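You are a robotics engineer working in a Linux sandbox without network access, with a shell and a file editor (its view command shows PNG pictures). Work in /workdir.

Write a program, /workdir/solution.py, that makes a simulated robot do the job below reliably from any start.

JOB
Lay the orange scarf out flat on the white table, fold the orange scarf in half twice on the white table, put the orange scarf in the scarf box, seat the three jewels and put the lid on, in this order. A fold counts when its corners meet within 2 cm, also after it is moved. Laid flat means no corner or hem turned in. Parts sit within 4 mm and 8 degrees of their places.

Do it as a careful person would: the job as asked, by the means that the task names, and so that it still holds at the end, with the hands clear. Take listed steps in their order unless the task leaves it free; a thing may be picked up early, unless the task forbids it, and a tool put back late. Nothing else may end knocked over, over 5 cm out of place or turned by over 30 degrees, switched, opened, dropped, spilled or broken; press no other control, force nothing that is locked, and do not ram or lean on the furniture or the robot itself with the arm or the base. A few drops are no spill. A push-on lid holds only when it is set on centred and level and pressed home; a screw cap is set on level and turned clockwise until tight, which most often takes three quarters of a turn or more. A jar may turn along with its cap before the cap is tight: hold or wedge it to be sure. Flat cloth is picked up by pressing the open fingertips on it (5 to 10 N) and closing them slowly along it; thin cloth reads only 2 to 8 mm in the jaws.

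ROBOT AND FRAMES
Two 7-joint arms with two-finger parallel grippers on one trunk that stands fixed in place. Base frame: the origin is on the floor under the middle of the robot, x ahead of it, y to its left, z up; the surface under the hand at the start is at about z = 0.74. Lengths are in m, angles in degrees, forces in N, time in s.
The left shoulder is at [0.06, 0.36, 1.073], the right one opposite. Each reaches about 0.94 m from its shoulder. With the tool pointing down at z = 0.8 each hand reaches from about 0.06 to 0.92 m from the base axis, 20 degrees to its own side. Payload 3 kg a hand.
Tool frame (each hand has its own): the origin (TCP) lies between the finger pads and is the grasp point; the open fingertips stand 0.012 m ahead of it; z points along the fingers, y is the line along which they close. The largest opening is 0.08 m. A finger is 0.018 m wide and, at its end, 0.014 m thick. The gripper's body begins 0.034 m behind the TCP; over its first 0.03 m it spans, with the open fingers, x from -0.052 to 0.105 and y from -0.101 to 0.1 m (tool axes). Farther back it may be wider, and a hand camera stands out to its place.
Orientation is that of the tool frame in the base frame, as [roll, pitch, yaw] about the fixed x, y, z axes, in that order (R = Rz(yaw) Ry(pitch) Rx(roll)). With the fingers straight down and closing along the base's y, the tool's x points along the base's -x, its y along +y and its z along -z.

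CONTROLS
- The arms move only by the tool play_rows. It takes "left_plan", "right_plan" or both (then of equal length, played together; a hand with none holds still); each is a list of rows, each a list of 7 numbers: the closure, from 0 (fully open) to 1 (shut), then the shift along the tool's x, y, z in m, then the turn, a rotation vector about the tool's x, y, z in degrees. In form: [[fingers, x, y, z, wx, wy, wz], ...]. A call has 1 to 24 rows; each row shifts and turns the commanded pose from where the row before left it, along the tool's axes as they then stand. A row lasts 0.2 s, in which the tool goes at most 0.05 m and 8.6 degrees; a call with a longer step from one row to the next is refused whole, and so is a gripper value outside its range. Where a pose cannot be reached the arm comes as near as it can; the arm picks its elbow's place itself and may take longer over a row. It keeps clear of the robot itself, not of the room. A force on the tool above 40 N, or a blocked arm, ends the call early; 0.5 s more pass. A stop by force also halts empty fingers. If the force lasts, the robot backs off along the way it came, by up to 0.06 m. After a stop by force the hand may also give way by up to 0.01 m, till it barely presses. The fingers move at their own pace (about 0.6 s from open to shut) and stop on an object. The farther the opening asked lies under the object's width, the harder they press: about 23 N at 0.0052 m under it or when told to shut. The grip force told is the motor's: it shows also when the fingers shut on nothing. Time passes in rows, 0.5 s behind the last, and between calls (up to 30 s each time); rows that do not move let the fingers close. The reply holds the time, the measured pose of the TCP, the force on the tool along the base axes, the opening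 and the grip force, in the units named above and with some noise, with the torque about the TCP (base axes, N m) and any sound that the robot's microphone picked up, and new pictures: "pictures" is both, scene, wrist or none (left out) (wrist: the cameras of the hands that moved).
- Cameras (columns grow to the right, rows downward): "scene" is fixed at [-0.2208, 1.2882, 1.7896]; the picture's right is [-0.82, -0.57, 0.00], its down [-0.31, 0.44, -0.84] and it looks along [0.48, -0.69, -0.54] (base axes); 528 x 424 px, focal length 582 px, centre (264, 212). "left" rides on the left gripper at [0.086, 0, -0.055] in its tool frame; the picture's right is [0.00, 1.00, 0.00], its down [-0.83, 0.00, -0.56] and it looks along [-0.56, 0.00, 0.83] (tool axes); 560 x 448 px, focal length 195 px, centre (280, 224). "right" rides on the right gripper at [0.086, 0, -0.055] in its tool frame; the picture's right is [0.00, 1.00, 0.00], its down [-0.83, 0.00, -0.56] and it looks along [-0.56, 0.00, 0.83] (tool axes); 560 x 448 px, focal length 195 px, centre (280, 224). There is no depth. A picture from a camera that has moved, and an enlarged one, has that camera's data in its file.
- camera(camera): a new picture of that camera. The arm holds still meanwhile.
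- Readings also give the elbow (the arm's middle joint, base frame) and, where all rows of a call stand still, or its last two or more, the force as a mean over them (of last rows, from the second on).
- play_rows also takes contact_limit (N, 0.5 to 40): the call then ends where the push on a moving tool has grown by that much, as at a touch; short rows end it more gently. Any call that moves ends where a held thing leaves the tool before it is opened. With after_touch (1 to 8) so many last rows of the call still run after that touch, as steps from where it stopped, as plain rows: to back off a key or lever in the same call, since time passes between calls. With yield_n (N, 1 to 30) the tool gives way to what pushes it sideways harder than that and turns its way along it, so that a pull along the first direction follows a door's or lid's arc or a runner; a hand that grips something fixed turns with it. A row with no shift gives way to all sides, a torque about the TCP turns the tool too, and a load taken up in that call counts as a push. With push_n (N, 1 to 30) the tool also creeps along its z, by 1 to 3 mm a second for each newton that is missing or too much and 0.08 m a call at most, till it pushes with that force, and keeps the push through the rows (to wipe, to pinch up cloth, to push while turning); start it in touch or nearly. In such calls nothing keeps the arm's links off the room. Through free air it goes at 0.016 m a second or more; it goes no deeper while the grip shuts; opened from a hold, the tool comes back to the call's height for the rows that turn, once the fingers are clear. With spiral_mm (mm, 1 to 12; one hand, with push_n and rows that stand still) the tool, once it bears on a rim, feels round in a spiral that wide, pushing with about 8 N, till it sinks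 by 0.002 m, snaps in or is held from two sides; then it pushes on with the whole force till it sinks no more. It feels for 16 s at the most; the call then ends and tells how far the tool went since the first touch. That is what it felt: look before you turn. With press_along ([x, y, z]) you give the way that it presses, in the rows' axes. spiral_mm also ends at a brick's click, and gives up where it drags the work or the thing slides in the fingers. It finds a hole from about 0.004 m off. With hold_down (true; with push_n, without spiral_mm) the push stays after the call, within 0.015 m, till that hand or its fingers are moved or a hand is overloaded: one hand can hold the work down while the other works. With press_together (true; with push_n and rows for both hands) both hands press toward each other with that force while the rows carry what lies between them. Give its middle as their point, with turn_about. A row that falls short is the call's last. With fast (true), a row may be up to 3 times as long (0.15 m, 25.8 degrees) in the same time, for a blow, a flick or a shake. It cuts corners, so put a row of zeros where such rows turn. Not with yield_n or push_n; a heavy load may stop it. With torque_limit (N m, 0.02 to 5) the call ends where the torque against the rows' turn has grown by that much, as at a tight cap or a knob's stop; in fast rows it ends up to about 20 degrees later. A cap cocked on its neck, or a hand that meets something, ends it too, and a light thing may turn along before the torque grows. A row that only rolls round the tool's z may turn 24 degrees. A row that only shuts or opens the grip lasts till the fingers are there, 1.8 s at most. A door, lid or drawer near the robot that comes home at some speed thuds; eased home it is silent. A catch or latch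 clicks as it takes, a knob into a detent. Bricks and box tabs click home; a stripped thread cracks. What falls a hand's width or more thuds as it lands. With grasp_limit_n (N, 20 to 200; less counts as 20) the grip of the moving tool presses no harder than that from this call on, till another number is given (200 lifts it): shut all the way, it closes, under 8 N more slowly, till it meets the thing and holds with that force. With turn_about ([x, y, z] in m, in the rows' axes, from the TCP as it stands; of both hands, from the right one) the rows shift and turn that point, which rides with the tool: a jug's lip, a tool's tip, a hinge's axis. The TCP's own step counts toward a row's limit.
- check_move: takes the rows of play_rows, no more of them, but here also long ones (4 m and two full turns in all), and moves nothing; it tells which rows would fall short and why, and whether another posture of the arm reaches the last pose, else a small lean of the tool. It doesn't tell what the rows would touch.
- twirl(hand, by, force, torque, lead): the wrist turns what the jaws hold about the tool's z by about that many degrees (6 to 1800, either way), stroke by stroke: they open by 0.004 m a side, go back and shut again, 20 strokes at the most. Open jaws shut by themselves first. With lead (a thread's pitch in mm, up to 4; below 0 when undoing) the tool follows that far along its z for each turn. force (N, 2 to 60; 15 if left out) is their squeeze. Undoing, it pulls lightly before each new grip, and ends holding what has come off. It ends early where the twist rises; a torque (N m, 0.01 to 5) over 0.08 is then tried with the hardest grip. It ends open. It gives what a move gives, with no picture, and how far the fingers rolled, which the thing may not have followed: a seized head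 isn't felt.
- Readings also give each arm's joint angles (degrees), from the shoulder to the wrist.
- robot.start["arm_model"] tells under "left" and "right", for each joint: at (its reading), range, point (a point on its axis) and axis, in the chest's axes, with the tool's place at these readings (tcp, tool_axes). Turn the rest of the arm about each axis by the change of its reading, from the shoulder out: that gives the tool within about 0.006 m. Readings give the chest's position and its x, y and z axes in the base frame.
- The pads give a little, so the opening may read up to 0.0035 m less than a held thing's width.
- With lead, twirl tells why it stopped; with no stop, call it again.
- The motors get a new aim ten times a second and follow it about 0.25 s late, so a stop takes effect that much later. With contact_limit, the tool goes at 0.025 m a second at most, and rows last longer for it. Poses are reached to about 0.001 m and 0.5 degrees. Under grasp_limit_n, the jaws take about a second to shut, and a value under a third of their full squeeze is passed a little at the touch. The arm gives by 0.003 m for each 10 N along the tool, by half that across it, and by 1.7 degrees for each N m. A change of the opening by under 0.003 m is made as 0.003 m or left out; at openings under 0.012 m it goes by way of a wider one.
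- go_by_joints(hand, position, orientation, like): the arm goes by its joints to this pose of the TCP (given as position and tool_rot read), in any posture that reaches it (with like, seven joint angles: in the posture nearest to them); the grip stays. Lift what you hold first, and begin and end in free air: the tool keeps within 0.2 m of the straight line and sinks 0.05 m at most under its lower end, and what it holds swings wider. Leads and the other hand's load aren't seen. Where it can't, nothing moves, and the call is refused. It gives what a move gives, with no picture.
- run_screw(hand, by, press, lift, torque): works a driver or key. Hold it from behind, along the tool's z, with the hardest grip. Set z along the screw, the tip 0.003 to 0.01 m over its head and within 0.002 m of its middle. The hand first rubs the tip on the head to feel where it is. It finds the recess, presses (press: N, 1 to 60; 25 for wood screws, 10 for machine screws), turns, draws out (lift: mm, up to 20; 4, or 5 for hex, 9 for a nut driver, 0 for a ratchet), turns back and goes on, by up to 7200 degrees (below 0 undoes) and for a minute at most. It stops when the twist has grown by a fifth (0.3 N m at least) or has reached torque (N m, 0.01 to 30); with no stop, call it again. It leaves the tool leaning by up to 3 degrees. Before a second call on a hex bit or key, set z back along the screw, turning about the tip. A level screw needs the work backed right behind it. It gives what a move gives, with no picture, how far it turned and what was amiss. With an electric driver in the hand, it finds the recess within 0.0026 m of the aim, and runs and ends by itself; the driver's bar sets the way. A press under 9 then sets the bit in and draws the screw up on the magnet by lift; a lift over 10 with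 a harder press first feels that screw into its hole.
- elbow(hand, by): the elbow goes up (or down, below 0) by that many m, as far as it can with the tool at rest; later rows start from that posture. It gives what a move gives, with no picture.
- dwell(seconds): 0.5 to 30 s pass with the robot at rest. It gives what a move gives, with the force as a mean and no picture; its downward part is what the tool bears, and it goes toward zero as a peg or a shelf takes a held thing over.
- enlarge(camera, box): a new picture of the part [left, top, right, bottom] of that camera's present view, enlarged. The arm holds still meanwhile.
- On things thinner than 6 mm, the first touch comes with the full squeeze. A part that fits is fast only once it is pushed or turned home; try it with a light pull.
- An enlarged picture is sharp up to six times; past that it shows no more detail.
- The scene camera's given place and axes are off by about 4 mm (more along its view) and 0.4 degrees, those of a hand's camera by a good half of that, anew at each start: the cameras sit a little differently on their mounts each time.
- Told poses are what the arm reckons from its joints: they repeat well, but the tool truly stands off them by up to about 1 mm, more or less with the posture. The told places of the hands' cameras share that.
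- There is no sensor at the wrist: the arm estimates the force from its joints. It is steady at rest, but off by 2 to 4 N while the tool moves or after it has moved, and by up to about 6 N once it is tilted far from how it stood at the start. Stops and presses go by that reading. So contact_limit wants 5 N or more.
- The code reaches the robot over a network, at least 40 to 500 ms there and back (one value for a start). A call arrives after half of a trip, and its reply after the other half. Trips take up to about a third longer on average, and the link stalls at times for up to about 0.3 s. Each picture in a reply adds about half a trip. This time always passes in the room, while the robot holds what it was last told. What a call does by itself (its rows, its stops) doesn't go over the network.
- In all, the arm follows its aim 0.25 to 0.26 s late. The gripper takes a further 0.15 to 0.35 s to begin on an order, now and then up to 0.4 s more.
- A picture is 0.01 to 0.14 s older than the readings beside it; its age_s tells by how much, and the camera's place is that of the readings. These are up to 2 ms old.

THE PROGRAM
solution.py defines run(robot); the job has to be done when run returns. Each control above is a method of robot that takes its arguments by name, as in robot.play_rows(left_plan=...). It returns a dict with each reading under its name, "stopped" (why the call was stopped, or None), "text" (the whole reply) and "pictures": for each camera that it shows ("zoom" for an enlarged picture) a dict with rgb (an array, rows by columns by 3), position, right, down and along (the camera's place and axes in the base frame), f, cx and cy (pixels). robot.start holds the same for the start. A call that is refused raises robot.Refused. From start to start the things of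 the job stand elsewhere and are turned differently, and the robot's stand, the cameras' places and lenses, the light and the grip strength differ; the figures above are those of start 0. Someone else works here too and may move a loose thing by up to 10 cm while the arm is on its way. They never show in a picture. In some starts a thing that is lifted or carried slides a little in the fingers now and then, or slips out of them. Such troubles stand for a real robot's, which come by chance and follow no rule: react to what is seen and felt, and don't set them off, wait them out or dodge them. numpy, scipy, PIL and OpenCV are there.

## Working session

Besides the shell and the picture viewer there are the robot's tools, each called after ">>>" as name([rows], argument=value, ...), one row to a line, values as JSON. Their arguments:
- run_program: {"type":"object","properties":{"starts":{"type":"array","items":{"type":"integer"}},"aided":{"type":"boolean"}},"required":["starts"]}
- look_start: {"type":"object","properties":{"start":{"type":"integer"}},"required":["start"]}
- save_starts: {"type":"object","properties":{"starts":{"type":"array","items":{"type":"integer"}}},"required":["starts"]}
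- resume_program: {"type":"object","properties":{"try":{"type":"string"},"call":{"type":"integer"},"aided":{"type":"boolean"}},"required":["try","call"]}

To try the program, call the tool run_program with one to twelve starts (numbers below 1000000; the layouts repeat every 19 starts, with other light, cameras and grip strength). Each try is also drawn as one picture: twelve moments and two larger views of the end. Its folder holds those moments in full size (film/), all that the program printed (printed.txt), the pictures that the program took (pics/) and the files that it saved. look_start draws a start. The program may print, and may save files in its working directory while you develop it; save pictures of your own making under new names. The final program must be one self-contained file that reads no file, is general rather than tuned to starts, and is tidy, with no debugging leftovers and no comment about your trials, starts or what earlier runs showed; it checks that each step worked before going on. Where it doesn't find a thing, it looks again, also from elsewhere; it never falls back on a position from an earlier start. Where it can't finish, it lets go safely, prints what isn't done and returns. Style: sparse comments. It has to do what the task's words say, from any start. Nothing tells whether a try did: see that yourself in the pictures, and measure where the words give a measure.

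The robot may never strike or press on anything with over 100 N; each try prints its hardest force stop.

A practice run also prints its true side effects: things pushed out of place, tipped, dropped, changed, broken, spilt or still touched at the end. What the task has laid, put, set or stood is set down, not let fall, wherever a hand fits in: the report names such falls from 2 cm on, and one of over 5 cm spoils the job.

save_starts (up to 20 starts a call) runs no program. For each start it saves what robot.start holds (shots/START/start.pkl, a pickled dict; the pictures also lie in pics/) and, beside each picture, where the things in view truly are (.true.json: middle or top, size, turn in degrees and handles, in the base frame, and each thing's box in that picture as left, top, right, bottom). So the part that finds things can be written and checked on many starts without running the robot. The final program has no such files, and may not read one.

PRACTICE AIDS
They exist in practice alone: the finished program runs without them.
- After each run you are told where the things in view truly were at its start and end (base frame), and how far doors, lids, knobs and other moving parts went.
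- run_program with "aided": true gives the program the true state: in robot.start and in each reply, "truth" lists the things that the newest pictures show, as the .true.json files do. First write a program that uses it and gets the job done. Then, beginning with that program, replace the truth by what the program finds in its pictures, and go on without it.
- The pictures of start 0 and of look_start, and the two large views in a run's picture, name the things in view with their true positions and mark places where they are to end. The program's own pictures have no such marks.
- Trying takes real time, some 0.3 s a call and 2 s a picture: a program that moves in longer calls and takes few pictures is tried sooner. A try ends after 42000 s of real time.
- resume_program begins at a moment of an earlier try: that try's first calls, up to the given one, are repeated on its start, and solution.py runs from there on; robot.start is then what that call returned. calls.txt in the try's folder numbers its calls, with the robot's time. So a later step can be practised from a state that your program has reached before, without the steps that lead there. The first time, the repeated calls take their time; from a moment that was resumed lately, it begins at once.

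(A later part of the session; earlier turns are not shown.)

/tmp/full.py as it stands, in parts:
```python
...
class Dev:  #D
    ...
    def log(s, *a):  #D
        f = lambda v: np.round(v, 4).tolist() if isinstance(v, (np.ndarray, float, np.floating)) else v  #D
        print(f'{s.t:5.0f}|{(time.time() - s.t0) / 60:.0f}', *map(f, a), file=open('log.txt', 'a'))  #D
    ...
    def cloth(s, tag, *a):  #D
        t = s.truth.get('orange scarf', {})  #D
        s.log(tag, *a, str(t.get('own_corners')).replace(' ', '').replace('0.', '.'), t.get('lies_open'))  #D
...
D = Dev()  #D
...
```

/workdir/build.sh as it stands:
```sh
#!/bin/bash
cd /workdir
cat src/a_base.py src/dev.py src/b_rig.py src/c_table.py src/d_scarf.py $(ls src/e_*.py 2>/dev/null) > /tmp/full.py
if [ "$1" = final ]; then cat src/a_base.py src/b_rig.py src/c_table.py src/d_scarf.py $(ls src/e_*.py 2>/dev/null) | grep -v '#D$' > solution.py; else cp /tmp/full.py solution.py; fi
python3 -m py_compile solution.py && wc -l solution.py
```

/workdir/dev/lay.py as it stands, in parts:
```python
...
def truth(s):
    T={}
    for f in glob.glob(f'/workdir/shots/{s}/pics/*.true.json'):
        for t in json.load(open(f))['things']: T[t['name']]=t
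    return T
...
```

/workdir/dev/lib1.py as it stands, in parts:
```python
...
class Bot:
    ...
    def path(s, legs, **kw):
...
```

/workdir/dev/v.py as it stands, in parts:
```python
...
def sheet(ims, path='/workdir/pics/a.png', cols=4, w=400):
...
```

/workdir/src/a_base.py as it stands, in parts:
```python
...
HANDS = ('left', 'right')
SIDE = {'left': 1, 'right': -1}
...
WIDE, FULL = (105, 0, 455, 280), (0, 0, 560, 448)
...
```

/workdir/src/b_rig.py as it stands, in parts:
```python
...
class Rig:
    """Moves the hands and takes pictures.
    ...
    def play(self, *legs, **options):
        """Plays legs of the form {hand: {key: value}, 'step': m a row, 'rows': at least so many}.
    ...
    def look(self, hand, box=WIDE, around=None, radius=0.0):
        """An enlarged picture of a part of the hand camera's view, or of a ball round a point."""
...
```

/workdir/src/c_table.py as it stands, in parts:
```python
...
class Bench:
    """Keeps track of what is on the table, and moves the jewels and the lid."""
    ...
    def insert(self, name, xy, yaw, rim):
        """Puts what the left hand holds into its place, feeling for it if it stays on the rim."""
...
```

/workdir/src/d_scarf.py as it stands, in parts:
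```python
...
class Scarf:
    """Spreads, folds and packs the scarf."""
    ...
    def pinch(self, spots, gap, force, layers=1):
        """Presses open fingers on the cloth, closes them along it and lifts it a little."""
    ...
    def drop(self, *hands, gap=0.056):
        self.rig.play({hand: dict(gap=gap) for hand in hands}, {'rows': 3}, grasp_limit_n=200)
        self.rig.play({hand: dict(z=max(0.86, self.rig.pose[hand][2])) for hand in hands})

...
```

```bash
cd /workdir && cat src/c_table.py; cat dev/v.py dev/top.py dev/lg.sh; ls runs | tail -60
```

```text
# ---------------------------------------------------------------- the table and the rigid things

class Bench:
    """Keeps track of what is on the table, and moves the jewels and the lid."""

    WORK_SIZE = np.array([0.46, 0.43])

    def __init__(self, rig):
        self.rig = rig
        self.table = self.edge = self.box = self.lid = self.work = None
        self.jewels, self.held, self.seated, self.closed = {}, {}, [], False
        self.cloth = np.zeros((0, 2))
        self.surveys = 0

    def survey(self, hands=HANDS):
        """Looks over the table with the free hands, each time from other places."""
        rig = self.rig
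        for _ in range(3):
            x, y, z = ((0.54, 0.4, 1.18), (0.5, 0.33, 1.25), (0.58, 0.47, 1.2))[self.surveys % 3]
            self.surveys += 1
            rig.play({hand: dict(z=max(rig.pose[hand][2], 0.9)) for hand in hands},
                     {hand: dict(xy=(x, y * SIDE[hand]), z=z, yaw=0, lean=0, roll=0, gap=OPEN) for hand in hands})
            views = [rig.look(hand) for hand in hands]
            if self.table is None:
                self.edge = 0.42 + np.mean([table_border(view, Frame((0.42, 0.8 * view.origin[1])), 0.25, 0.2) for view in views])
                end = -0.6 + table_border(views[1], Frame((self.edge + 0.25, -0.6), 90), 0.25, 0.36)
                self.table = Frame(np.array([self.edge, end]) + 0.009 + np.array(TABLE_SIZE) / 2)
            rig.play({hands[0]: dict(y=0.0), **{hand: dict(xy=(0.36, -0.6), z=1.05) for hand in hands[1:]}})
            views.insert(0, rig.look(hands[0]))
            found = {}
            for view in views:
                found.update({name: (frame, view) for name, frame in find_cuboids(view, self.table).items()})
            if 'box' in found and self.box:
                self.box = Frame(found['box'][0].xy, nearest(found['box'][0].yaw, self.box.yaw, 180))
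            elif 'box' in found:
                self.box = turned_to_insert(*found['box'][::-1])
            if 'lid' in found:
                self.lid = found['lid'][0]
            if all(name in found or hand not in hands for name, hand in (('box', 'left'), ('lid', 'right'))):
                break
        if self.box is None or self.lid is None:
            raise Trouble('the box or the lid was not found')
        self.note_small_things(views)
        D.log('survey', self.edge, self.table.xy, 'box', self.box.xy, self.box.yaw, D.true('box'), 'lid', self.lid.xy, self.lid.yaw, D.true('lid'), {n: p.round(3).tolist() for n, p in self.jewels.items()})  #D

    def in_sight(self, view, grid):
        """Which places of the table are not hidden by the box or the lid."""
        pixels = view.pixel(raised(grid, TABLE + 0.016))
        return np.all([frame.distance(view.on_level(pixels, z), size) > 0.004
                       for frame, size, top in ((self.box, BOX_SIZE, BOX_TOP), (self.lid, LID_SIZE, LID_TOP))
                       for z in (TABLE, top)], 0)

    def note_small_things(self, views):
        step = 0.0015
        grid = self.table.grid(TABLE_SIZE, step)
        sightings, cloth = [], np.zeros(grid.shape[:2], bool)
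        for view in views:
            for name, points in find_jewels(view, grid, step, allowed=self.in_sight(view, grid)).items():
                sightings.append((-abs(points[:, 1].mean() - view.origin[1]), name, points.mean(0)))
            cloth |= cloth_mask(view.sample(raised(grid, TABLE + 0.005)), step)
        self.jewels = {name: xy for name, xy in self.jewels.items()
                       if self.level(xy) > TABLE or min(abs(xy[1] - view.origin[1]) for view in views) > 0.3}
        self.jewels.update({name: xy for _, name, xy in sorted(sightings, key=lambda s: s[0]) if name not in self.seated})
        self.cloth = grid[::4, ::4][cloth[::4, ::4]]

    def level(self, xy):
        """The height of what a jewel would lie on at a place."""
        if self.box.distance(xy, BOX_SIZE) < 0:
            return INSERT_TOP if self.box.local(xy)[1] > 0.078 else TABLE + 0.014
        return LID_TOP if self.lid.distance(xy, LID_SIZE) < 0 else TABLE

    def room(self, points, but=None, within=(0, 0)):
        """The distance from points to the nearest thing; to the rim of the box or the lid if within lies inside it."""
        gaps = [frame.distance(points, size) * np.sign(frame.distance(within, size))
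                for name, frame, size in (('box', self.box, BOX_SIZE), ('lid', self.lid, LID_SIZE)) if name != but]
        gaps += [span(points, xy) - WIDTH[name] * 0.6 for name, xy in self.jewels.items() if name != but]
        if len(self.cloth) and but != 'scarf' and self.box.distance(within, BOX_SIZE) > 0:
            gaps.append(cKDTree(self.cloth).query(points)[0])
        return np.min(gaps, 0)

    def finger_room(self, xy, yaw, gap, but):
        across = np.array([-0.016, 0, 0, 0.016]) + gap / 2 * np.array([-1, -1, 1, 1])
        return self.room(Frame(xy, yaw).at(np.array([[-0.01], [0.01]]), across), but, xy).min()

    def choose_work_area(self):
        """The strip of the table on which the scarf is handled: beside the box, as central as may be."""
        depth, width = self.WORK_SIZE
        outline = self.box.border(BOX_SIZE)
        box_limit = outline[outline[:, 0] < self.edge + depth, 1].min(initial=1) - width / 2
        lid_limit = self.lid.border(LID_SIZE)[:, 1].max() + width / 2
        self.work = Frame((self.edge + depth / 2, min(box_limit - 0.002, np.clip(lid_limit + 0.002, 0.0, 0.07))))
        D.log('work', self.work.xy)  #D

    def in_the_way(self):
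        names = [name for name, xy in self.jewels.items() if self.work.distance(xy, self.WORK_SIZE) < 0.025]
        return ['lid'] * bool(self.work.distance(self.lid.border(LID_SIZE), self.WORK_SIZE).min() < -0.008) + names

    def free_spot(self, name, wish, hands, keep_out=False):
        """The free place nearest the wished one, within the reach of these hands; None if there is none."""
        spots = self.table.grid(TABLE_SIZE, 0.015).reshape(-1, 2)
        spots = spots[np.all([reaches(hand, spots, -0.04) for hand in hands], 0)]
        if name == 'lid':
            shapes = [(yaw, Frame((0, 0), yaw).grid(LID_SIZE + 0.02, 0.025).reshape(-1, 2)) for yaw in (self.lid.yaw, 0, 90)]
        else:
            shapes = [(0, np.array([radius * toward(yaw) for yaw in range(0, 360, 30) for radius in (0.02, 0.05)]))]
        options = []
        for yaw, shape in shapes:
            points = spots[:, None] + shape
            fits = (self.table.distance(points, TABLE_SIZE) < -0.003) & (self.room(points, name) > 0.018)
            if keep_out:
                fits &= self.work.distance(points, self.WORK_SIZE) > 0.005
            options += [Frame(xy, yaw) for xy in spots[fits.all(1)]]
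        return min(options, key=lambda frame: span(frame.xy, wish), default=None)

    def grip_yaw(self, hand, name, xy, turn=None):
        """The yaw that leaves the fingers the most room round a jewel, and that room."""
        easy = easy_yaw(hand, xy) + 30 * SIDE[hand]
        yaws = easy + np.arange(-90, 90, 15) if turn is None else nearest(turn, easy, 90) + np.array([-90, 0, 90]) * SIDE[hand]
        leeway = 135 if reaches(hand, xy) else 46
        options = [(yaw, self.finger_room(xy, yaw, WIDTH[name] + 0.016, name)) for yaw in yaws
                   if abs(yaw - heading(xy - shoulder(hand)) + 0.3 * (leeway - 46) * SIDE[hand]) < leeway]
        return max(options, key=lambda option: min(option[1], 0.015) - 2e-5 * abs(option[0] - easy))

    def close_look(self, hand, name, xy):
        """A jewel's middle and turn, seen from straight above."""
        floor, yaw = self.level(xy), self.grip_yaw(hand, name, xy)[0]
        if not reaches(hand, xy + CAMERA_OFFSET * toward(yaw)):
            yaw = easy_yaw(hand, xy) - 60 * SIDE[hand]
        self.rig.travel(hand, xy + CAMERA_OFFSET * toward(yaw), floor + 0.125, yaw, WIDTH[name] + 0.016)
        view = self.rig.look(hand, around=raised(xy, floor), radius=0.05)
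        grid = Frame(xy).grid((0.1, 0.1), 0.0004)
        points = find_jewels(view, grid, 0.0004, floor, floor > TABLE or self.in_sight(view, grid)).get(name)
        D.log('close', name, None if points is None else points.mean(0), None if points is None else rectangle(points, 0)[0].yaw, D.true(name))  #D
        if points is None:
            raise Trouble(f'the {name} is not where it was')
        return Frame(points.mean(0), rectangle(points, 0)[0].yaw)

    def make_way(self, hand):
        if self.rig.gap[OTHER[hand]] > 0.001:
            self.rig.park(OTHER[hand])

    def take_jewel(self, hand, name, lean=0):
        self.make_way(hand)
        for _ in range(3):
            guess = self.jewels[name]
            jewel = self.close_look(hand, name, guess)
            self.jewels[name] = jewel.xy
            if span(jewel.xy, guess) < 0.015:
                break
        yaw = self.grip_yaw(hand, name, jewel.xy, jewel.yaw if name == 'square brooch' else None)[0]
        floor = self.level(jewel.xy)
        height = TIP + (DEPTH[name] if floor == TABLE else 0.003)
        self.rig.play({hand: dict(within_reach(hand, jewel.xy, floor + height, yaw, lean), z=floor + 0.11)},
                      {hand: dict(z=floor + height + 0.03)})
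        self.grip(hand, name, jewel.xy, floor, height)

    def grip(self, hand, name, xy, floor, height):
        """Grips a thing with the tool's middle at this height over what it lies on, and lifts it."""
        rig = self.rig
        if rig.play({hand: dict(xy=xy, z=floor + height), 'step': 0.005}, contact_limit=12):
            raise Trouble(f'the fingers met something above the {name}')
        rig.play({hand: dict(gap=0)}, {'rows': 1})
        D.log('grip', name, rig.width[hand], rig.pose[hand], D.true(name))  #D
        if not -0.006 < rig.width[hand] - WIDTH[name] < 0.003:
            raise Trouble(f'the {name} was missed')
        self.jewels.pop(name, None)
        self.held[hand] = (name, height)
        rig.play({hand: dict(z=floor + height + 0.012), 'step': 0.006}, {hand: dict(z=floor + height + CARRY), 'step': 0.03})

    def has(self, hand):
        return hand in self.held and self.rig.width[hand] > WIDTH[self.held[hand][0]] / 2

    def carry(self, hand, xy, yaw):
        self.rig.play({hand: dict(xy=xy, yaw=yaw), 'step': 0.04})
        if not self.has(hand):
            raise Trouble('something slipped from the fingers')

    def lower(self, hand, xy, yaw, first, last):
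        """Lowers what a hand holds, from the first height on slowly, till it touches; tells whether it did."""
        self.rig.play({hand: dict(xy=xy, yaw=yaw, z=first), 'step': 0.02}, {'rows': 1})
        touched = self.rig.play({hand: dict(xy=xy, yaw=yaw, z=last), 'step': 0.002}, contact_limit=6)
        if not self.has(hand):
            raise Trouble('something slipped from the fingers')
        return bool(touched)

    def release(self, hand):
        name, _ = self.held.pop(hand)
        z = self.rig.pose[hand][2]
        self.rig.play({hand: dict(gap=WIDTH[name] + 0.008)}, {'rows': 2}, {hand: dict(z=z + 0.03), 'step': 0.015})

    def set_down(self, hand, spot):
        name, height = self.held[hand]
        if spot is None:
            raise Trouble(f'there is no free place for the {name}')
        yaw = nearest(spot.yaw, self.rig.pose[hand][3], 180) if name == 'lid' else self.rig.pose[hand][3]
        yaw = nearest(yaw, easy_yaw(hand, spot.xy), 180)
        self.carry(hand, spot.xy, yaw)
        if not self.lower(hand, spot.xy, yaw, TABLE + height + 0.015, TABLE + height - 0.007):
            self.rig.rise(hand, TABLE + height + CARRY)
            raise Trouble(f'the {name} did not touch the table')
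        if name == 'lid':
            self.lid = spot
        else:
            self.jewels[name] = spot.xy
        self.release(hand)
        D.log('set down', name, spot.xy)  #D

    def measure(self, hand, frame, size, top, yaw, z=1.0):
        """The place of the box or the lid, seen from above it."""
        self.rig.travel(hand, frame.xy, z, yaw)
        view = self.rig.look(hand)
        frame = fit_cuboid(view, frame, size, top)
        if frame is None:
            raise Trouble('the box or the lid is not where it was')
        return frame, view

    def take_lid(self, hand):
        self.make_way(hand)
        yaw = nearest(self.lid.yaw, easy_yaw(hand, self.lid.xy), 180)
        self.lid, _ = self.measure(hand, self.lid, LID_SIZE, LID_TOP, yaw)
        D.log('lid', self.lid.xy, self.lid.yaw, D.true('lid'))  #D
        height = LID_TOP - TABLE + TIP + 0.005
        self.rig.play({hand: dict(xy=self.lid.xy, yaw=nearest(self.lid.yaw, yaw, 180), lean=0, roll=0,
                                  z=TABLE + height + 0.03, gap=0.045)})
        self.grip(hand, 'lid', self.lid.xy, TABLE, height)

    def take_lid_again(self, hand):
        """Feels for the lid under the hand, wherever it rests, and takes it by its knob."""
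        rig, height = self.rig, LID_TOP - TABLE + TIP + 0.005
        rig.go(hand, gap=0.06)
        rig.play({hand: dict(z=LID_TOP + TIP - 0.003), 'step': 0.004}, contact_limit=8)
        self.grip(hand, 'lid', rig.pose[hand][:2], rig.pose[hand][2] + 0.005 - height, height)

    def let_go(self, hand):
        """Sets down the jewel or the lid in a hand, if there is one, and lifts the hand clear."""
        rig = self.rig
        if hand in self.held and not self.has(hand):
            name, _ = self.held.pop(hand)
            if name != 'lid':
                self.jewels[name] = rig.pose[hand][:2]
            elif self.box.distance(rig.pose[hand], BOX_SIZE) < 0.19:
                self.take_lid_again(hand)
        if hand in self.held:
            name, height = self.held[hand]
            rig.rise(hand, TABLE + height + CARRY)
            self.set_down(hand, self.free_spot(name, rig.pose[hand][:2], [hand]))
        rig.play({hand: dict(gap=min(OPEN, rig.width[hand] + 0.012))}, {'rows': 2}, grasp_limit_n=200)
        rig.rise(hand, 0.9)

    def move(self, hand, name, spot):
        if spot is None:
            raise Trouble(f'there is no free place for the {name}')
        if name == 'lid':
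            self.take_lid(hand)
        else:
            self.take_jewel(hand, name)
        self.set_down(hand, spot)

    def clear_with_left(self):
        """Takes the jewels that lie free in the work area to beside the box."""
        for name in self.in_the_way():
            if name != 'lid' and reaches('left', self.jewels[name], 0.04) and self.grip_yaw('left', name, self.jewels[name])[1] > 0.008:
                spot = self.free_spot(name, (self.edge, self.box.xy[1] + 0.1), ['left'], True)
                if spot:
                    self.move('left', name, spot)

    def next_to_clear(self):
        """The next thing that the right hand can take out of the work area, and where to."""
        for name in self.in_the_way():
            spot = self.free_spot(name, self.lid.xy if name == 'lid' else (self.edge, self.work.xy[1] - 0.3), ['right'], True)
            if spot and (name == 'lid' or reaches('right', self.jewels[name], 0.07)):
                return name, spot
        return None

    def clear_with_right(self):
        """Takes the lid and the other jewels out of the work area while the scarf is held aside."""
        for _ in range(4):
            try:
                self.survey(['right'])
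                self.cloth = self.cloth[:0]
                while errand := self.next_to_clear():
                    self.move('right', *errand)
                return self.rig.park('right')
            except Trouble as trouble:
                print(f'Trying again: {trouble}.')
                D.trouble(trouble, self.rig)  #D
                self.let_go('right')
        raise Trouble('the work area could not be cleared')

    def calibrate(self, hand, frame, size, top):
        """Finds how a hand's camera sits on its mount, from views of the box's or the lid's outline."""
        self.rig.park(OTHER[hand])
        views = []
        for turn, z in ((80, 1.0), (0, 1.12), (-80, 1.0)):
            frame, view = self.measure(hand, frame, size, top, easy_yaw(hand, frame.xy) + turn * SIDE[hand], z)
            views.append((view, rim_pixels(view, frame, size, top, 0.005)))
        doubt = np.array([0.003] * 3 + [0.006] * 3 + [0.0005] * 2)

        def errors(v):
            parts = [v[:8] / doubt * 0.0005]
            for view, rim in views:
                view.set_mount(v[:6])
                parts.append(rim_errors(view, rim, Frame(v[8:10], v[10]), size + v[6:8]))
            return np.concatenate(parts)

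        fit = least_squares(errors, [0] * 8 + [*frame.xy, frame.yaw], loss='soft_l1', f_scale=0.0005,
                            x_scale=[*doubt, 0.003, 0.003, 0.5])
        D.log('calib', hand, (fit.x * 1000).round(1), np.median(np.abs(fit.fun)) * 1000, D.true('box' if top == BOX_TOP else 'lid'))  #D
        if np.median(np.abs(fit.fun)) > 0.0008:
            raise Trouble('the box or the lid moved while it was measured')
        self.rig.mount[hand] = fit.x[:6]
        return Frame(fit.x[8:10], fit.x[10])

    def prepare(self):
        self.survey()
        if self.work is None:
            self.lid = self.calibrate('right', self.lid, LID_SIZE, LID_TOP)
            self.box = self.calibrate('left', self.box, BOX_SIZE, BOX_TOP)
            self.choose_work_area()

    def bring_to_left(self, name):
        """Sees to it that a thing lies on the bare table where the left hand gets at it."""
        if name != 'lid' and name not in self.jewels:
            raise Trouble(f'the {name} was not found')
        xy = self.lid.xy if name == 'lid' else self.jewels[name]
        if not reaches('left', xy, -0.02) and xy[1] < 0:
            self.move('right', name, self.free_spot(name, (self.edge + 0.15, 0.0), HANDS))
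        elif name != 'lid' and (self.level(xy) > TABLE or not reaches('left', xy)):
            self.move('left', name, self.free_spot(name, (self.edge, xy[1]), ['left']))
        self.rig.park('right')

    def insert(self, name, xy, yaw, rim):
        """Puts what the left hand holds into its place, feeling for it if it stays on the rim."""
        rig = self.rig
        on_rim = rim + self.held['left'][1]
        self.carry('left', xy, yaw)
        self.lower('left', xy, yaw, on_rim + 0.006, on_rim - DEPTH[name] - 0.003)
        rig.look('left', around=raised(xy, rim), radius=0.05 if name != 'lid' else 0.3); D.log('insert', name, xy, rig.pose['left'], on_rim - rig.pose['left'][2], D.true(name), D.true('box'))  #D
        if on_rim - rig.pose['left'][2] < DEPTH[name] - 0.003:
            rig.play({'left': {}, 'rows': 3}, push_n=8, spiral_mm=3.5)
            rig.look('left', around=raised(xy, rim), radius=0.05 if name != 'lid' else 0.3); D.log('spiral', name, rig.pose['left'], on_rim - rig.pose['left'][2], D.true(name), D.true('box'))  #D
        if on_rim - rig.pose['left'][2] < 0.003 or not self.has('left'):
            raise Trouble(f'the {name} did not go into its place')
        self.release('left')

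    def press_home(self, name, rim, force):
        """Presses with shut fingers on what is under the left hand; tells by its height whether it is home."""
        rig = self.rig
        home = rim - DEPTH[name] + HEIGHT[name] + TIP
        rig.play({'left': dict(z=home + DEPTH[name] + 0.01)}, {'left': dict(gap=0.002)}, {'left': dict(z=home + DEPTH[name] + 0.002)})
        rig.play({'left': {}, 'rows': 14}, push_n=force)
        error = rig.pose['left'][2] - home
        rig.play({'left': dict(z=home + DEPTH[name] + 0.015), 'step': 0.015})
        rig.look('left', around=raised(rig.pose['left'][:2], rim), radius=0.05 if name != 'lid' else 0.3); D.log('pressed', name, error, D.true(name), D.true('box'))  #D
        return -0.005 < error < 0.0025

    def seat(self, name):
        self.bring_to_left(name)
        yaw = nearest(self.box.yaw + 90, easy_yaw('left', self.box.xy), 180)
        self.box, _ = self.measure('left', self.box, BOX_SIZE, BOX_TOP, yaw, 0.98)
        pocket, yaw, lean = self.box.at(*POCKETS[name]), nearest(self.box.yaw + 90, yaw, 180), 0
        if not reaches('left', pocket):
            away = heading(pocket - shoulder('left'))
            yaw, lean = nearest(yaw, away, 90) if name == 'square brooch' else away, 8
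        D.log('box', self.box.xy, self.box.yaw, D.true('box'))  #D
        self.take_jewel('left', name, lean)
        self.insert(name, pocket, yaw, INSERT_TOP)
        self.jewels[name] = self.rig.pose['left'][:2]
        if not self.press_home(name, INSERT_TOP, 6):
            raise Trouble(f'the {name} is not seated')
        del self.jewels[name]
        self.seated.append(name)

    def close_box(self):
        self.bring_to_left('lid')
        yaw = nearest(self.box.yaw, easy_yaw('left', self.box.xy), 180)
        self.box, _ = self.measure('left', self.box, BOX_SIZE, BOX_TOP, yaw)
        self.take_lid('left')
        self.insert('lid', self.box.xy, nearest(self.box.yaw, yaw, 180), BOX_TOP)
        if not self.press_home('lid', BOX_TOP, 18):
            self.take_lid_again('left')
            raise Trouble('the lid is not home')
        self.closed = True
import sys, pickle, glob, numpy as np, cv2
def load(run):
    out=[]
    try: f=open(f'/workdir/runs/{run}/log.pkl','rb')
    except FileNotFoundError: return out
    while True:
        try: out.append(pickle.load(f))
        except Exception: break
    return out
def sheet(ims, path='/workdir/pics/a.png', cols=4, w=400):
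    tiles=[]
    for im,txt in ims:
        im=np.ascontiguousarray(np.clip(im,0,255).astype(np.uint8))
        s=min(w/im.shape[1], w*0.8/im.shape[0]); im=cv2.resize(im,(int(im.shape[1]*s),int(im.shape[0]*s)),interpolation=cv2.INTER_AREA)
        t=np.zeros((int(w*0.8),w,3),np.uint8); t[:im.shape[0],:im.shape[1]]=im
        cv2.putText(t,txt,(3,14),0,0.45,(0,0,0),3); cv2.putText(t,txt,(3,14),0,0.45,(0,255,0),1); tiles.append(t)
    cols=min(cols,len(tiles))
    while len(tiles)%cols: tiles.append(np.zeros_like(tiles[0]))
    cv2.imwrite(path,np.vstack([np.hstack(tiles[i:i+cols]) for i in range(0,len(tiles),cols)])[...,::-1])
if __name__=='__main__':
    # usage: v.py [cols=4] [w=400] run:idx,idx | run:tag | run (list)
    ims=[];kw={}
    for a in sys.argv[1:]:
        if '=' in a: k,v=a.split('='); kw[k]=int(v) if v.isdigit() else v; continue
        run,_,sel=a.partition(':')
        r,s=run.split('_'); P=load(f'{r}_start{s}')
        if not sel: print(run,' '.join(f"{i}:{p['tag']}@{p['t']:.0f}" for i,p in enumerate(P))); continue
        for x in sel.split(','):
            if x.lstrip('-').isdigit(): idx=[int(x)%len(P)]
            elif '..' in x: a0,b0=x.split('..'); idx=range(int(a0),min(int(b0)+1,len(P)))
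            else: idx=[i for i,p in enumerate(P) if p['tag']==x]
            ims+=[(P[i]['pic']['rgb'],f"{s}:{i} {P[i]['tag']} {P[i]['hand'][0]} {P[i]['t']:.0f}") for i in idx]
    if ims: sheet(ims,**kw)
# top.py run:idx ... -> rectified top views (dev)
import sys, numpy as np
sys.path[:0]=['/workdir/dev']; from v import load, sheet
exec(open('/workdir/src/a_base.py').read())
ims=[];kw={'cols':4,'w':450}; half=0.24
for a in sys.argv[1:]:
    if '=' in a:
        k,v=a.split('=')
        if k=='half': half=float(v)
        else: kw[k]=int(v)
        continue
    run,_,sel=a.partition(':'); r,s=run.split('_'); P=load(f'{r}_start{s}')
    for x in sel.split(','):
      for i in ([int(x)] if x.lstrip('-').isdigit() else [i for i,p in enumerate(P) if p['tag']==x]):
        p=P[i]; v=View(p['pic'],p['white'],p['mount']); t=p['truth']['orange scarf']
        c=np.array(t['centre'][:2]); g=Frame(c).grid((half*1.6*1.05,half*2*1.05),half/450)[::-1,::-1]
        im=v.sample(raised(g,TABLE+.002)).copy()
        for q in t['own_corners']:
            ij=np.unravel_index(np.argmin(span(g,q)),g.shape[:2]); cv2.circle(im,(int(ij[1]),int(ij[0])),5,(0,0,255) if q[2]<.747 else (0,255,255),2)
        ims.append((im,f"{s}:{i} {p['tag']} {p['t']:.0f} open {t['lies_open']}"))
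sheet(ims,**kw)
#!/bin/bash
# lg.sh run "starts" pattern width
for s in $2; do echo "== $s"; grep -E "${3:-.}" runs/$1_start$s/log.txt | sed 's/\([^0-9]\)0\.\([0-9]\)/\1.\2/g; s/, /,/g; s/^ *//' | cut -c1-${4:-200}; done
003_start1
004_start0
004_start10
004_start17
004_start2
005_start10
006_start10
007_start10
008_start10
009_start10
010_start10
011_start10
012_start0
012_start1
012_start12
012_start13
012_start16
012_start18
012_start3
012_start4
012_start5
012_start6
012_start7
012_start9
013_start0
013_start1
013_start10
013_start102
013_start105
013_start11
013_start2
013_start3
013_start6
013_start7
013_start95
013_start99
014_start1
014_start104
014_start107
014_start11
014_start2
014_start22
014_start24
014_start25
014_start27
014_start4
014_start95
014_start98
015_start19
015_start20
015_start21
015_start23
015_start24
015_start26
015_start28
015_start29
015_start31
015_start34
015_start35
015_start36
```

```bash
cd /workdir && ls runs/010_start10 runs/010_start10/pics runs/011_start10 runs/011_start10/pics; cat runs/010_start10/log.txt | cut -c1-260 | head -60
```

```text
runs/010_start10:
calls.txt
film
film.png
log.pkl
log.txt
pics
printed.txt
solution.py

runs/010_start10/pics:
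054_left.json
054_left.png
058_left.json
058_left.png
064_left.json
064_left.png
065_right.json
065_right.png
067_left.json
067_left.png
068_right.json
068_right.png
071_left.json
071_left.png
076_left.json
076_left.png
077_right.json
077_right.png
079_left.json
079_left.png
080_right.json
080_right.png
082_left.json
082_left.png
088_left.json
088_left.png
089_right.json
089_right.png
091_left.json
091_left.png
092_right.json
092_right.png
094_left.json
094_left.png

runs/011_start10:
calls.txt
film
film.png
log.pkl
log.txt
pics
printed.txt
solution.py

runs/011_start10/pics:
055_left.json
055_left.png
060_zoom.json
060_zoom.png
095_right.json
095_right.png
097_right.json
097_right.png
101_left.json
101_left.png
103_left.json
103_left.png
107_left.json
107_left.png
111_left.json
111_left.png
112_right.json
112_right.png
113_left.json
113_left.png
118_zoom.json
118_zoom.png
124_left.json
124_left.png
126_zoom.json
126_zoom.png
127_left.json
127_left.png
129_left.json
129_left.png
132_left.json
132_left.png
136_zoom.json
136_zoom.png
open 80.3 ([0.428, 0.227, 0.849], 0.0563, [0, -1, 0]) ([0.427, -0.086, 0.85], 0.0563, [-1, -3, -1]) [[0.41, 0.241, 0.742], [0.406, -0.102, 0.741], [0.406, -0.105, 0.741], [0.404, 0.245, 0.742]] 0.5
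pressed 85.7 ([0.42, 0.229, 0.76], 0.0473, [-2, 1, 2]) ([0.42, -0.09, 0.754], 0.0473, [0, -2, 3]) [[0.41, 0.241, 0.742], [0.406, -0.102, 0.741], [0.401, -0.104, 0.741], [0.404, 0.245, 0.742]] 0.51
closed 95.3 ([0.421, 0.229, 0.754], 0.0, [-1, 0, 7]) ([0.42, -0.09, 0.754], 0.0019, [1, -3, 8]) [[0.408, 0.236, 0.74], [0.406, -0.092, 0.74], [0.4, -0.089, 0.743], [0.396, 0.236, 0.742]] 0.49
{'left': array([0.4209    , 0.2287    , 0.7541    , 0.20034907, 0.2000003 ,
       0.09999939]), 'right': array([ 0.4199    , -0.0895    ,  0.7541    ,  0.19126783, -0.20019054,
        2.49998476])}
pinched 95.3 ([0.421, 0.229, 0.754], 0.0, [-1, 0, 7]) ([0.42, -0.09, 0.754], 0.0019, [1, -3, 8]) [[0.408, 0.236, 0.74], [0.406, -0.092, 0.74], [0.4, -0.089, 0.743], [0.396, 0.236, 0.742]] 0.49
pinched 95.3 ([0.421, 0.229, 0.754], 0.0, [-1, 0, 7]) ([0.42, -0.09, 0.754], 0.0019, [1, -3, 8]) [[0.408, 0.236, 0.74], [0.406, -0.092, 0.74], [0.4, -0.089, 0.743], [0.396, 0.236, 0.742]] 0.49
up 97.1 ([0.419, 0.224, 0.798], 0.0, [-2, 0, 0]) ([0.42, -0.085, 0.796], 0.0019, [0, -1, -1]) [[0.407, 0.235, 0.742], [0.4, -0.105, 0.741], [0.399, -0.085, 0.786], [0.395, 0.234, 0.741]] 0.49
up 97.1 ([0.419, 0.224, 0.798], 0.0, [-2, 0, 0]) ([0.42, -0.085, 0.796], 0.0019, [0, -1, -1]) [[0.407, 0.235, 0.742], [0.4, -0.105, 0.741], [0.399, -0.085, 0.786], [0.395, 0.234, 0.741]] 0.49
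after 100.4 ([0.42, 0.23, 0.82], 0.0563, [-1, -1, -1]) ([0.419, -0.09, 0.821], 0.0558, [0, -1, -1]) [[0.407, 0.235, 0.742], [0.4, -0.105, 0.741], [0.398, -0.107, 0.741], [0.395, 0.234, 0.741]] 0.5
pressed 103.7 ([0.415, 0.22, 0.755], 0.0457, [-4, -3, 15]) ([0.414, -0.091, 0.754], 0.0456, [1, -4, 12]) [[0.407, 0.235, 0.742], [0.4, -0.105, 0.741], [0.399, -0.107, 0.741], [0.395, 0.234, 0.741]] 0.5
   TEXT 112.1 ['stopped in row 7 (right hand): the held thing left the tool; the commanded pose is now the measured one']
closed 112.1 ([0.416, 0.221, 0.755], 0.0046, [0, 0, 5]) ([0.415, -0.089, 0.754], 0.0054, [0, -1, 3]) [[0.405, 0.223, 0.741], [0.409, -0.09, 0.746], [0.4, -0.091, 0.747], [0.391, 0.22, 0.744]] 0.48
{'left': array([ 0.4156,  0.2206,  0.7549,  0.1   ,  0.    , -5.    ]), 'right': array([ 0.4149, -0.089 ,  0.7545,  0.3   ,  0.    ,  0.4   ])}
pinched 112.1 ([0.416, 0.221, 0.755], 0.0046, [0, 0, 5]) ([0.415, -0.089, 0.754], 0.0054, [0, -1, 3]) [[0.405, 0.223, 0.741], [0.409, -0.09, 0.746], [0.4, -0.091, 0.747], [0.391, 0.22, 0.744]] 0.48
pinched 112.1 ([0.416, 0.221, 0.755], 0.0046, [0, 0, 5]) ([0.415, -0.089, 0.754], 0.0054, [0, -1, 3]) [[0.405, 0.222, 0.74], [0.409, -0.09, 0.746], [0.4, -0.091, 0.747], [0.391, 0.22, 0.744]] 0.48
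up 113.9 ([0.415, 0.215, 0.799], 0.0, [-1, 1, 0]) ([0.415, -0.085, 0.799], 0.0029, [1, -2, 0]) [[0.404, 0.223, 0.743], [0.41, -0.085, 0.791], [0.401, -0.086, 0.792], [0.39, 0.217, 0.741]] 0.47
up 113.9 ([0.415, 0.215, 0.799], 0.0, [-1, 1, 0]) ([0.415, -0.085, 0.799], 0.0029, [1, -2, 0]) [[0.404, 0.223, 0.743], [0.41, -0.085, 0.791], [0.401, -0.086, 0.792], [0.39, 0.217, 0.741]] 0.47
after 117.4 ([0.416, 0.221, 0.819], 0.0559, [0, 0, 0]) ([0.415, -0.09, 0.82], 0.0559, [0, -3, 0]) [[0.404, 0.223, 0.743], [0.401, -0.108, 0.741], [0.397, -0.117, 0.742], [0.39, 0.217, 0.741]] 0.49
pressed 120.7 ([0.411, 0.206, 0.754], 0.0457, [-2, -2, 6]) ([0.414, -0.098, 0.755], 0.046, [-3, -2, 12]) [[0.404, 0.223, 0.743], [0.401, -0.108, 0.741], [0.397, -0.117, 0.742], [0.389, 0.217, 0.741]] 0.5
   TEXT 127.5 ['stops so far: 1, the hardest at 40 N', 'stopped in row 8 (right hand): the force on the tool passed its limit at 40 N (the readings are from after the stop); the commanded pose is now the measured one']
closed 127.5 ([0.411, 0.206, 0.754], 0.0043, [-1, 0, 1]) ([0.413, -0.097, 0.754], 0.0025, [-1, -2, 10]) [[0.4, 0.206, 0.743], [0.399, -0.096, 0.74], [0.398, -0.097, 0.743], [0.403, 0.207, 0.759]] 0.48
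{'left': array([ 0.4112    ,  0.2057    ,  0.754     , -0.00873217,  0.20019054,
       -2.49998476]), 'right': array([ 0.4134    , -0.0968    ,  0.7537    , -0.10874886, -0.10038198,
        4.99999237])}
pinched 127.5 ([0.411, 0.206, 0.754], 0.0043, [-1, 0, 1]) ([0.413, -0.097, 0.754], 0.0025, [-1, -2, 10]) [[0.4, 0.206, 0.743], [0.399, -0.096, 0.74], [0.398, -0.096, 0.743], [0.403, 0.207, 0.759]] 0.48
pinched 127.5 ([0.411, 0.206, 0.754], 0.0043, [-1, 0, 1]) ([0.413, -0.097, 0.754], 0.0025, [-1, -2, 10]) [[0.4, 0.206, 0.743], [0.399, -0.096, 0.74], [0.398, -0.097, 0.743], [0.403, 0.207, 0.759]] 0.48
   TEXT 129.2 ['stops so far: 1, the hardest at 40 N']
up 129.2 ([0.411, 0.201, 0.8], 0.0042, [-1, -2, 1]) ([0.414, -0.092, 0.8], 0.0025, [0, -3, -1]) [[0.4, 0.201, 0.788], [0.399, -0.091, 0.786], [0.398, -0.092, 0.788], [0.404, 0.203, 0.804]] 0.46
up 129.2 ([0.411, 0.201, 0.8], 0.0042, [-1, -2, 1]) ([0.414, -0.092, 0.8], 0.0025, [0, -3, -1]) [[0.4, 0.201, 0.788], [0.399, -0.091, 0.786], [0.398, -0.092, 0.788], [0.404, 0.203, 0.804]] 0.46
   TEXT 132.6 ['stops so far: 1, the hardest at 40 N']
after 132.6 ([0.411, 0.206, 0.82], 0.0559, [0, -1, 0]) ([0.413, -0.097, 0.819], 0.0555, [0, -2, -1]) [[0.393, 0.229, 0.746], [0.386, -0.108, 0.741], [0.389, -0.113, 0.742], [0.391, 0.224, 0.76]] 0.5
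```

```bash
cd /workdir && python3 - <<'E'
import sys; sys.path.insert(0,'dev')
from v import sheet
import cv2,glob
fs=['runs/010_start10/pics/054_left.png','runs/010_start10/pics/058_left.png','runs/010_start10/pics/071_left.png','runs/010_start10/pics/082_left.png','runs/011_start10/pics/055_left.png','runs/011_start10/pics/060_zoom.png','runs/011_start10/pics/113_left.png','runs/011_start10/pics/118_zoom.png','runs/011_start10/pics/136_zoom.png']
sheet([(cv2.imread(f)[...,::-1],f[5:]) for f in fs],cols=3,w=520)
E
cut -c1-240 runs/011_start10/log.txt | head -50
```

```text
fold1 83.5 ([0.509, 0.07, 1.08], 0.08, [0, -1, -1]) ([0.499, -0.351, 1.0], 0.0563, [2, -2, 0]) [[0.41, 0.241, 0.742], [0.407, -0.102, 0.741], [0.404, -0.104, 0.741], [0.404, 0.246, 0.741]] 0.51
-0.26 [(0, 15, ' meet 0.045'), (0, 30, 'ok'), (0, 45, 'ok'), (10, 30, 'ok'), (20, 20, 'ok'), (30, 0, 'ok'), (40, 0, 'ok')]
-0.17 [(0, 15, ' meet 0.125'), (0, 30, 'ok'), (0, 45, 'ok'), (10, 30, 'ok'), (20, 20, 'ok'), (30, 0, 'ok'), (40, 0, 'ok')]
-0.08 [(0, 15, ' meet 0.115'), (0, 30, 'ok'), (0, 45, 'ok'), (10, 30, 'ok'), (20, 20, 'ok'), (30, 0, 'ok'), (40, 0, 'ok')]
0.0 [(0, 15, ' meet 0.107'), (0, 30, 'ok'), (0, 45, 'ok'), (10, 30, 'ok'), (20, 20, 'ok'), (30, 0, ' meet 0.012'), (40, 0, 'ok')]
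down 95.2 ([0.419, 0.1, 0.9], 0.08, [-2, 0, 0]) ([0.554, -0.086, 0.755], 0.0462, [-1, -3, 7]) [[0.41, 0.241, 0.742], [0.407, -0.102, 0.741], [0.404, -0.104, 0.741], [0.404, 0.246, 0.741]] 0.51
closed 104.4 ([0.419, 0.1, 0.9], 0.08, [-2, 0, 0]) ([0.555, -0.085, 0.755], 0.0056, [2, -1, 9]) [[0.423, 0.227, 0.742], [0.413, -0.117, 0.741], [0.41, -0.122, 0.741], [0.419, 0.231, 0.741]] 0.48
pinched 104.4 ([0.419, 0.1, 0.9], 0.08, [-2, 0, 0]) ([0.555, -0.085, 0.755], 0.0056, [2, -1, 9]) [[0.423, 0.227, 0.742], [0.413, -0.117, 0.741], [0.41, -0.122, 0.741], [0.419, 0.231, 0.741]] 0.48
   TEXT 109.6 ['left hand out of reach, approached as far as the arm can: row 5 (row 5: the arm would meet the other arm; short by 0.033 m and 0.0 degrees)']
   SHORT left [-0.002  0.032  0.088 -0.1   -0.3    0.   ]
down 109.6 ([0.421, -0.075, 0.841], 0.046, [-1, 0, 0]) ([0.554, -0.086, 0.776], 0.0025, [1, -1, -3]) [[0.427, 0.224, 0.742], [0.41, -0.119, 0.741], [0.409, -0.125, 0.741], [0.423, 0.229, 0.741]] 0.47
closed 112.8 ([0.421, -0.076, 0.795], 0.0, [1, 0, 0]) ([0.554, -0.086, 0.776], 0.0025, [1, -1, -2]) [[0.427, 0.224, 0.742], [0.41, -0.119, 0.741], [0.409, -0.125, 0.741], [0.423, 0.229, 0.741]] 0.47
pinched 112.8 ([0.421, -0.076, 0.795], 0.0, [1, 0, 0]) ([0.554, -0.086, 0.776], 0.0025, [1, -1, -2]) [[0.427, 0.224, 0.742], [0.41, -0.119, 0.741], [0.409, -0.125, 0.741], [0.423, 0.229, 0.741]] 0.47
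up 114.1 ([0.422, -0.075, 0.78], 0.0, [0, 0, -1]) ([0.554, -0.086, 0.776], 0.0025, [1, -1, -2]) [[0.427, 0.224, 0.742], [0.41, -0.119, 0.741], [0.409, -0.125, 0.741], [0.423, 0.229, 0.741]] 0.47
hang 121.5 ([0.35, 0.096, 1.099], 0.0, [0, -1, 0]) ([0.352, -0.035, 1.099], 0.0025, [-1, -3, 1]) [[0.287, -0.055, 0.739], [0.317, -0.034, 0.954], [0.306, -0.008, 0.981], [0.318, -0.024, 0.741]] 0.1
   TEXT 127.2 ['left hand out of reach, approached as far as the arm can: row 6 (row 6: the arm would meet the other arm; short by 0.011 m and 0.0 degrees)']
   SHORT left [-0.221  0.     0.091  0.303 -0.1    0.098]
   SHORT right [-0.213 -0.     0.084 -0.021  0.1   -0.098]
mid 128.0 ([0.388, 0.096, 0.956], 0.0, [0, -1, -1]) ([0.397, -0.036, 0.949], 0.0025, [1, 0, -1]) [[0.376, -0.071, 0.63], [0.358, -0.031, 0.805], [0.365, -0.014, 0.829], [0.376, -0.049, 0.616]] 0.09
mid 128.0 ([0.388, 0.096, 0.956], 0.0, [0, -1, -1]) ([0.397, -0.036, 0.949], 0.0025, [1, 0, -1]) [[0.376, -0.07, 0.631], [0.354, -0.029, 0.806], [0.345, 0.004, 0.833], [0.376, -0.049, 0.616]] 0.1
fold2 137.5 ([0.511, 0.03, 1.08], 0.0781, [0, 0, 1]) ([0.5, -0.35, 1.0], 0.0559, [2, 0, -1]) [[0.388, 0.019, 0.51], [0.367, 0.037, 0.748], [0.388, 0.033, 0.741], [0.398, 0.031, 0.554]] 0.09
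down 141.6 ([0.384, 0.014, 0.755], 0.0492, [-2, 0, 7]) ([0.5, -0.35, 1.0], 0.0559, [1, -2, -1]) [[0.382, 0.024, 0.51], [0.369, 0.036, 0.751], [0.389, 0.037, 0.74], [0.396, 0.033, 0.554]] 0.09
   TEXT 144.7 ['stopped in row 7 (left hand): the held thing left the tool; the commanded pose is now the measured one']
closed 150.8 ([0.386, 0.013, 0.756], 0.0021, [-1, 0, 2]) ([0.499, -0.349, 1.0], 0.0559, [2, -2, -1]) [[0.376, 0.032, 0.509], [0.383, 0.038, 0.766], [0.383, 0.031, 0.74], [0.394, 0.041, 0.553]] 0.09
pinched 150.8 ([0.386, 0.013, 0.756], 0.0021, [-1, 0, 2]) ([0.499, -0.349, 1.0], 0.0559, [2, -2, -1]) [[0.376, 0.032, 0.509], [0.383, 0.038, 0.766], [0.383, 0.031, 0.74], [0.394, 0.041, 0.553]] 0.09
side 155.0 ([0.502, 0.049, 1.048], 0.0019, [-2, -1, 0]) ([0.5, -0.201, 0.95], 0.0559, [0, -1, -1]) [[0.454, 0.077, 0.741], [0.501, 0.073, 1.058], [0.519, 0.055, 0.797], [0.349, 0.046, 0.644]] 0.15
own 155.0 ([0.502, 0.049, 1.048], 0.0019, [-2, -1, 0]) ([0.5, -0.201, 0.95], 0.0559, [0, -1, -1]) [[0.454, 0.077, 0.741], [0.501, 0.074, 1.058], [0.522, 0.047, 0.795], [0.347, 0.046, 0.644]] 0.15
over 158.6 ([0.817, 0.366, 0.98], 0.0019, [0, 0, 0]) ([0.5, -0.201, 0.95], 0.0559, [0, -2, 0]) [[0.65, 0.267, 0.763], [0.823, 0.389, 0.99], [0.779, 0.278, 0.765], [0.569, 0.185, 0.741]] 0.26
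in 162.7 ([0.656, 0.417, 0.777], 0.0019, [-1, 0, 0]) ([0.5, -0.201, 0.95], 0.0559, [1, -1, 0]) [[0.661, 0.271, 0.754], [0.644, 0.439, 0.786], [0.785, 0.281, 0.759], [0.572, 0.186, 0.741]] 0.3
boxed 168.7 ([0.697, 0.39, 1.08], 0.08, [0, -2, -1]) ([0.5, -0.35, 1.0], 0.0559, [0, -1, 0]) [[0.662, 0.271, 0.754], [0.647, 0.446, 0.765], [0.785, 0.281, 0.758], [0.572, 0.186, 0.741]] 0.3
```

View /workdir/pics/a.png

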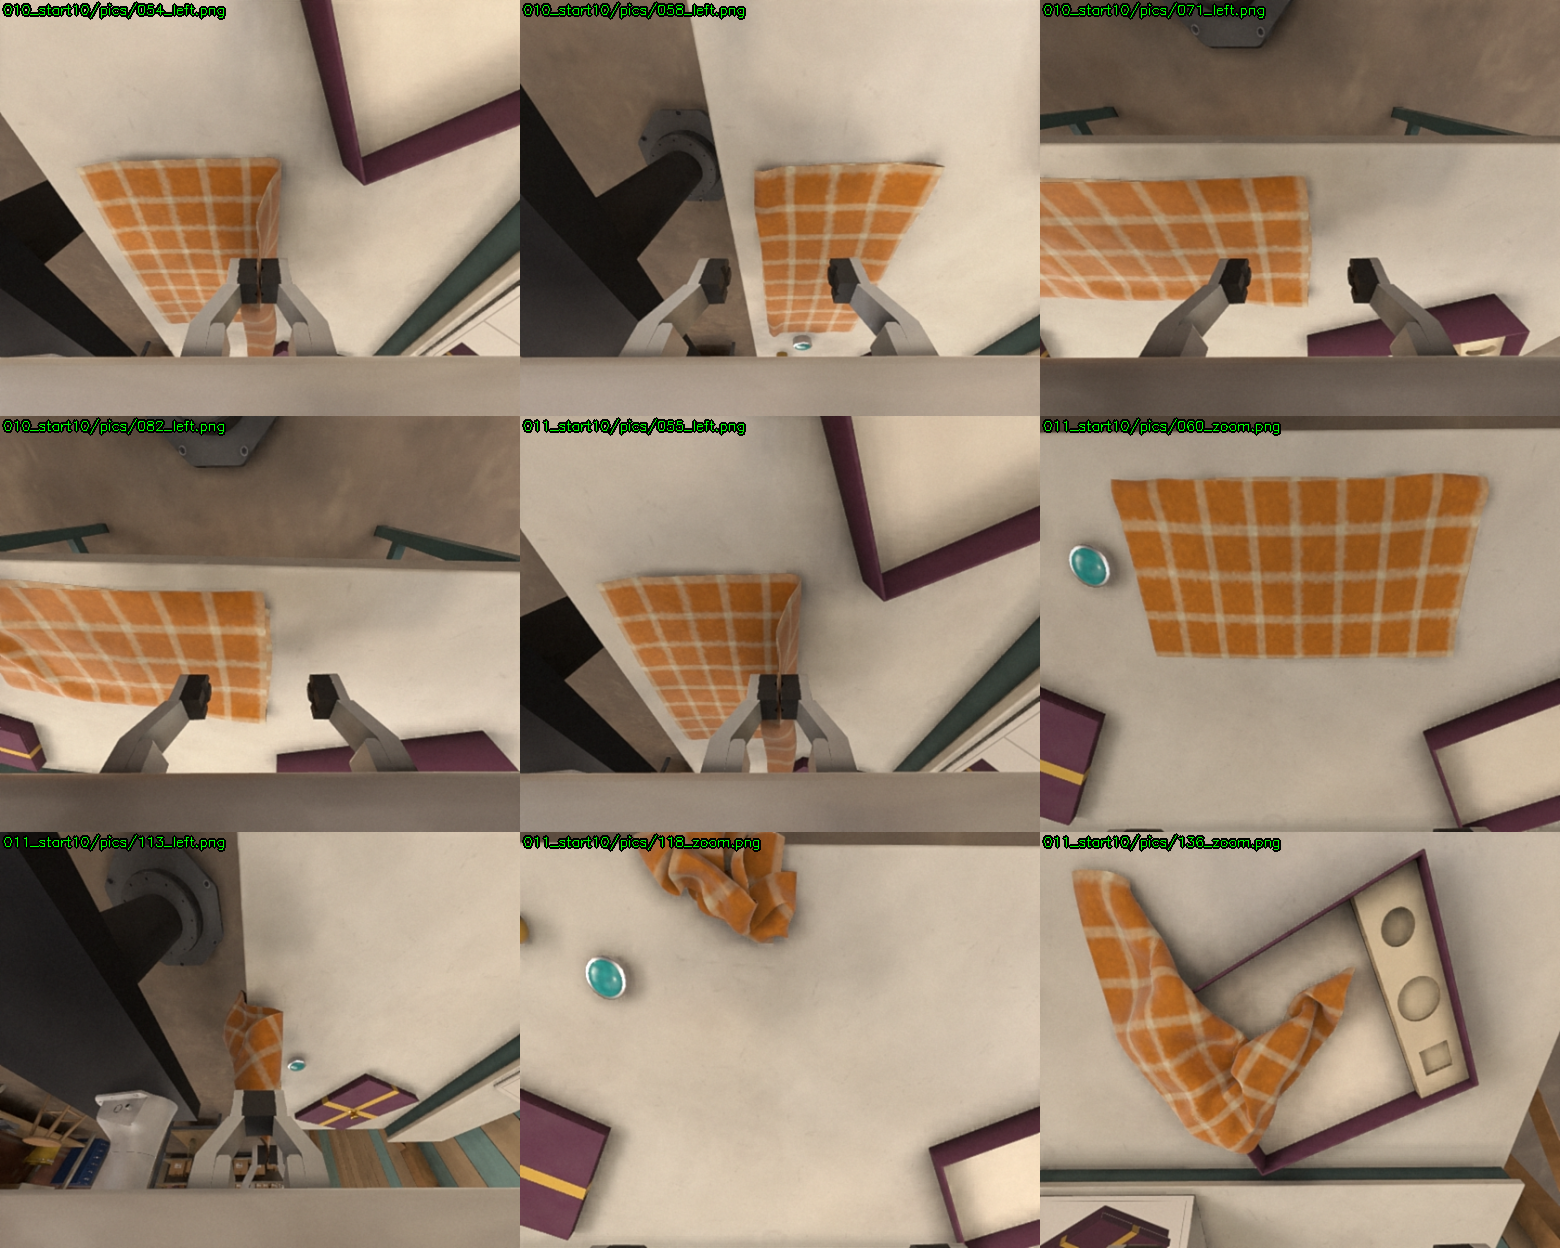

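```bash
cd /workdir && sed -n 52,64p runs/011_start10/calls.txt | cut -c1-160; mkdir -p exp; cat > src/e_exp.py <<'E'


def run(robot):
    import os
    n = int(os.getcwd().split('/')[-1].split('_')[0])
    rig = Rig(robot); bench = Bench(rig); bench.edge = 0.371
    scarf = Scarf(rig, bench)
    def corners():
        rig.look('left', FULL)
        return np.array(D.truth['orange scarf']['own_corners'])
    # (closing along, gap, inset along closing, inset across, force)
    plans = {16: [('x', .03, .032, .014, 8), ('y', .03, .032, .014, 8), ('d', .03, .045, 0, 8)],
             17: [('y', .04, .036, .012, 10), ('x', .04, .036, .012, 10), ('x', .04, .028, .012, 6)],
             18: [('x', .044, .016, .016, 10), ('x', .06, .012, .016, 10), ('d', .05, .022, 0, 10)]}[16 + (n - 16) % 3]
    try:
      for way, gap, along, across, force in plans:
        c = corners(); spots = {}
        for hand in HANDS:
            s = SIDE[hand]; two = c[np.argsort(-s * c[:, 1])[:2]]
            corner = np.array([two[:, 0].max(), s * (s * two[:, 1]).min()])
            if way == 'x': spots[hand] = dict(xy=corner + (along, -s * across), yaw=-90 * s, lean=0, roll=0)
            if way == 'y': spots[hand] = dict(xy=corner + (across, -s * along), yaw=0, lean=0, roll=0)
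            if way == 'd': spots[hand] = dict(xy=corner + np.array([along, -s * along]) / 2 ** .5, yaw=-135 * s + (180 * s if 0 else 0), lean=0, roll=0)
        D.cloth('TRY', (way, gap, along, across, force))
        scarf.pinch(spots, gap, force, 2)
        rig.play({h: dict(z=0.82) for h in HANDS}, {'rows': 2}); corners(); D.cloth('lifted', dict(rig.width))
        rig.play({h: dict(z=0.775) for h in HANDS})
        scarf.drop(*HANDS); corners(); D.cloth('dropped')
    except Exception: import traceback; D.log('CRASH', traceback.format_exc())
E
./build.sh
```

```text
52 89.9 s check_move
53 90.1 s check_move
54 90.2 s check_move
55 90.4 s check_move
56 90.5 s check_move
57 90.6 s check_move
58 90.8 s check_move
59 90.9 s check_move
60 91.1 s check_move
61 91.3 s check_move
62 91.5 s check_move
63 91.7 s check_move
64 91.8 s check_move
1308 solution.py
```

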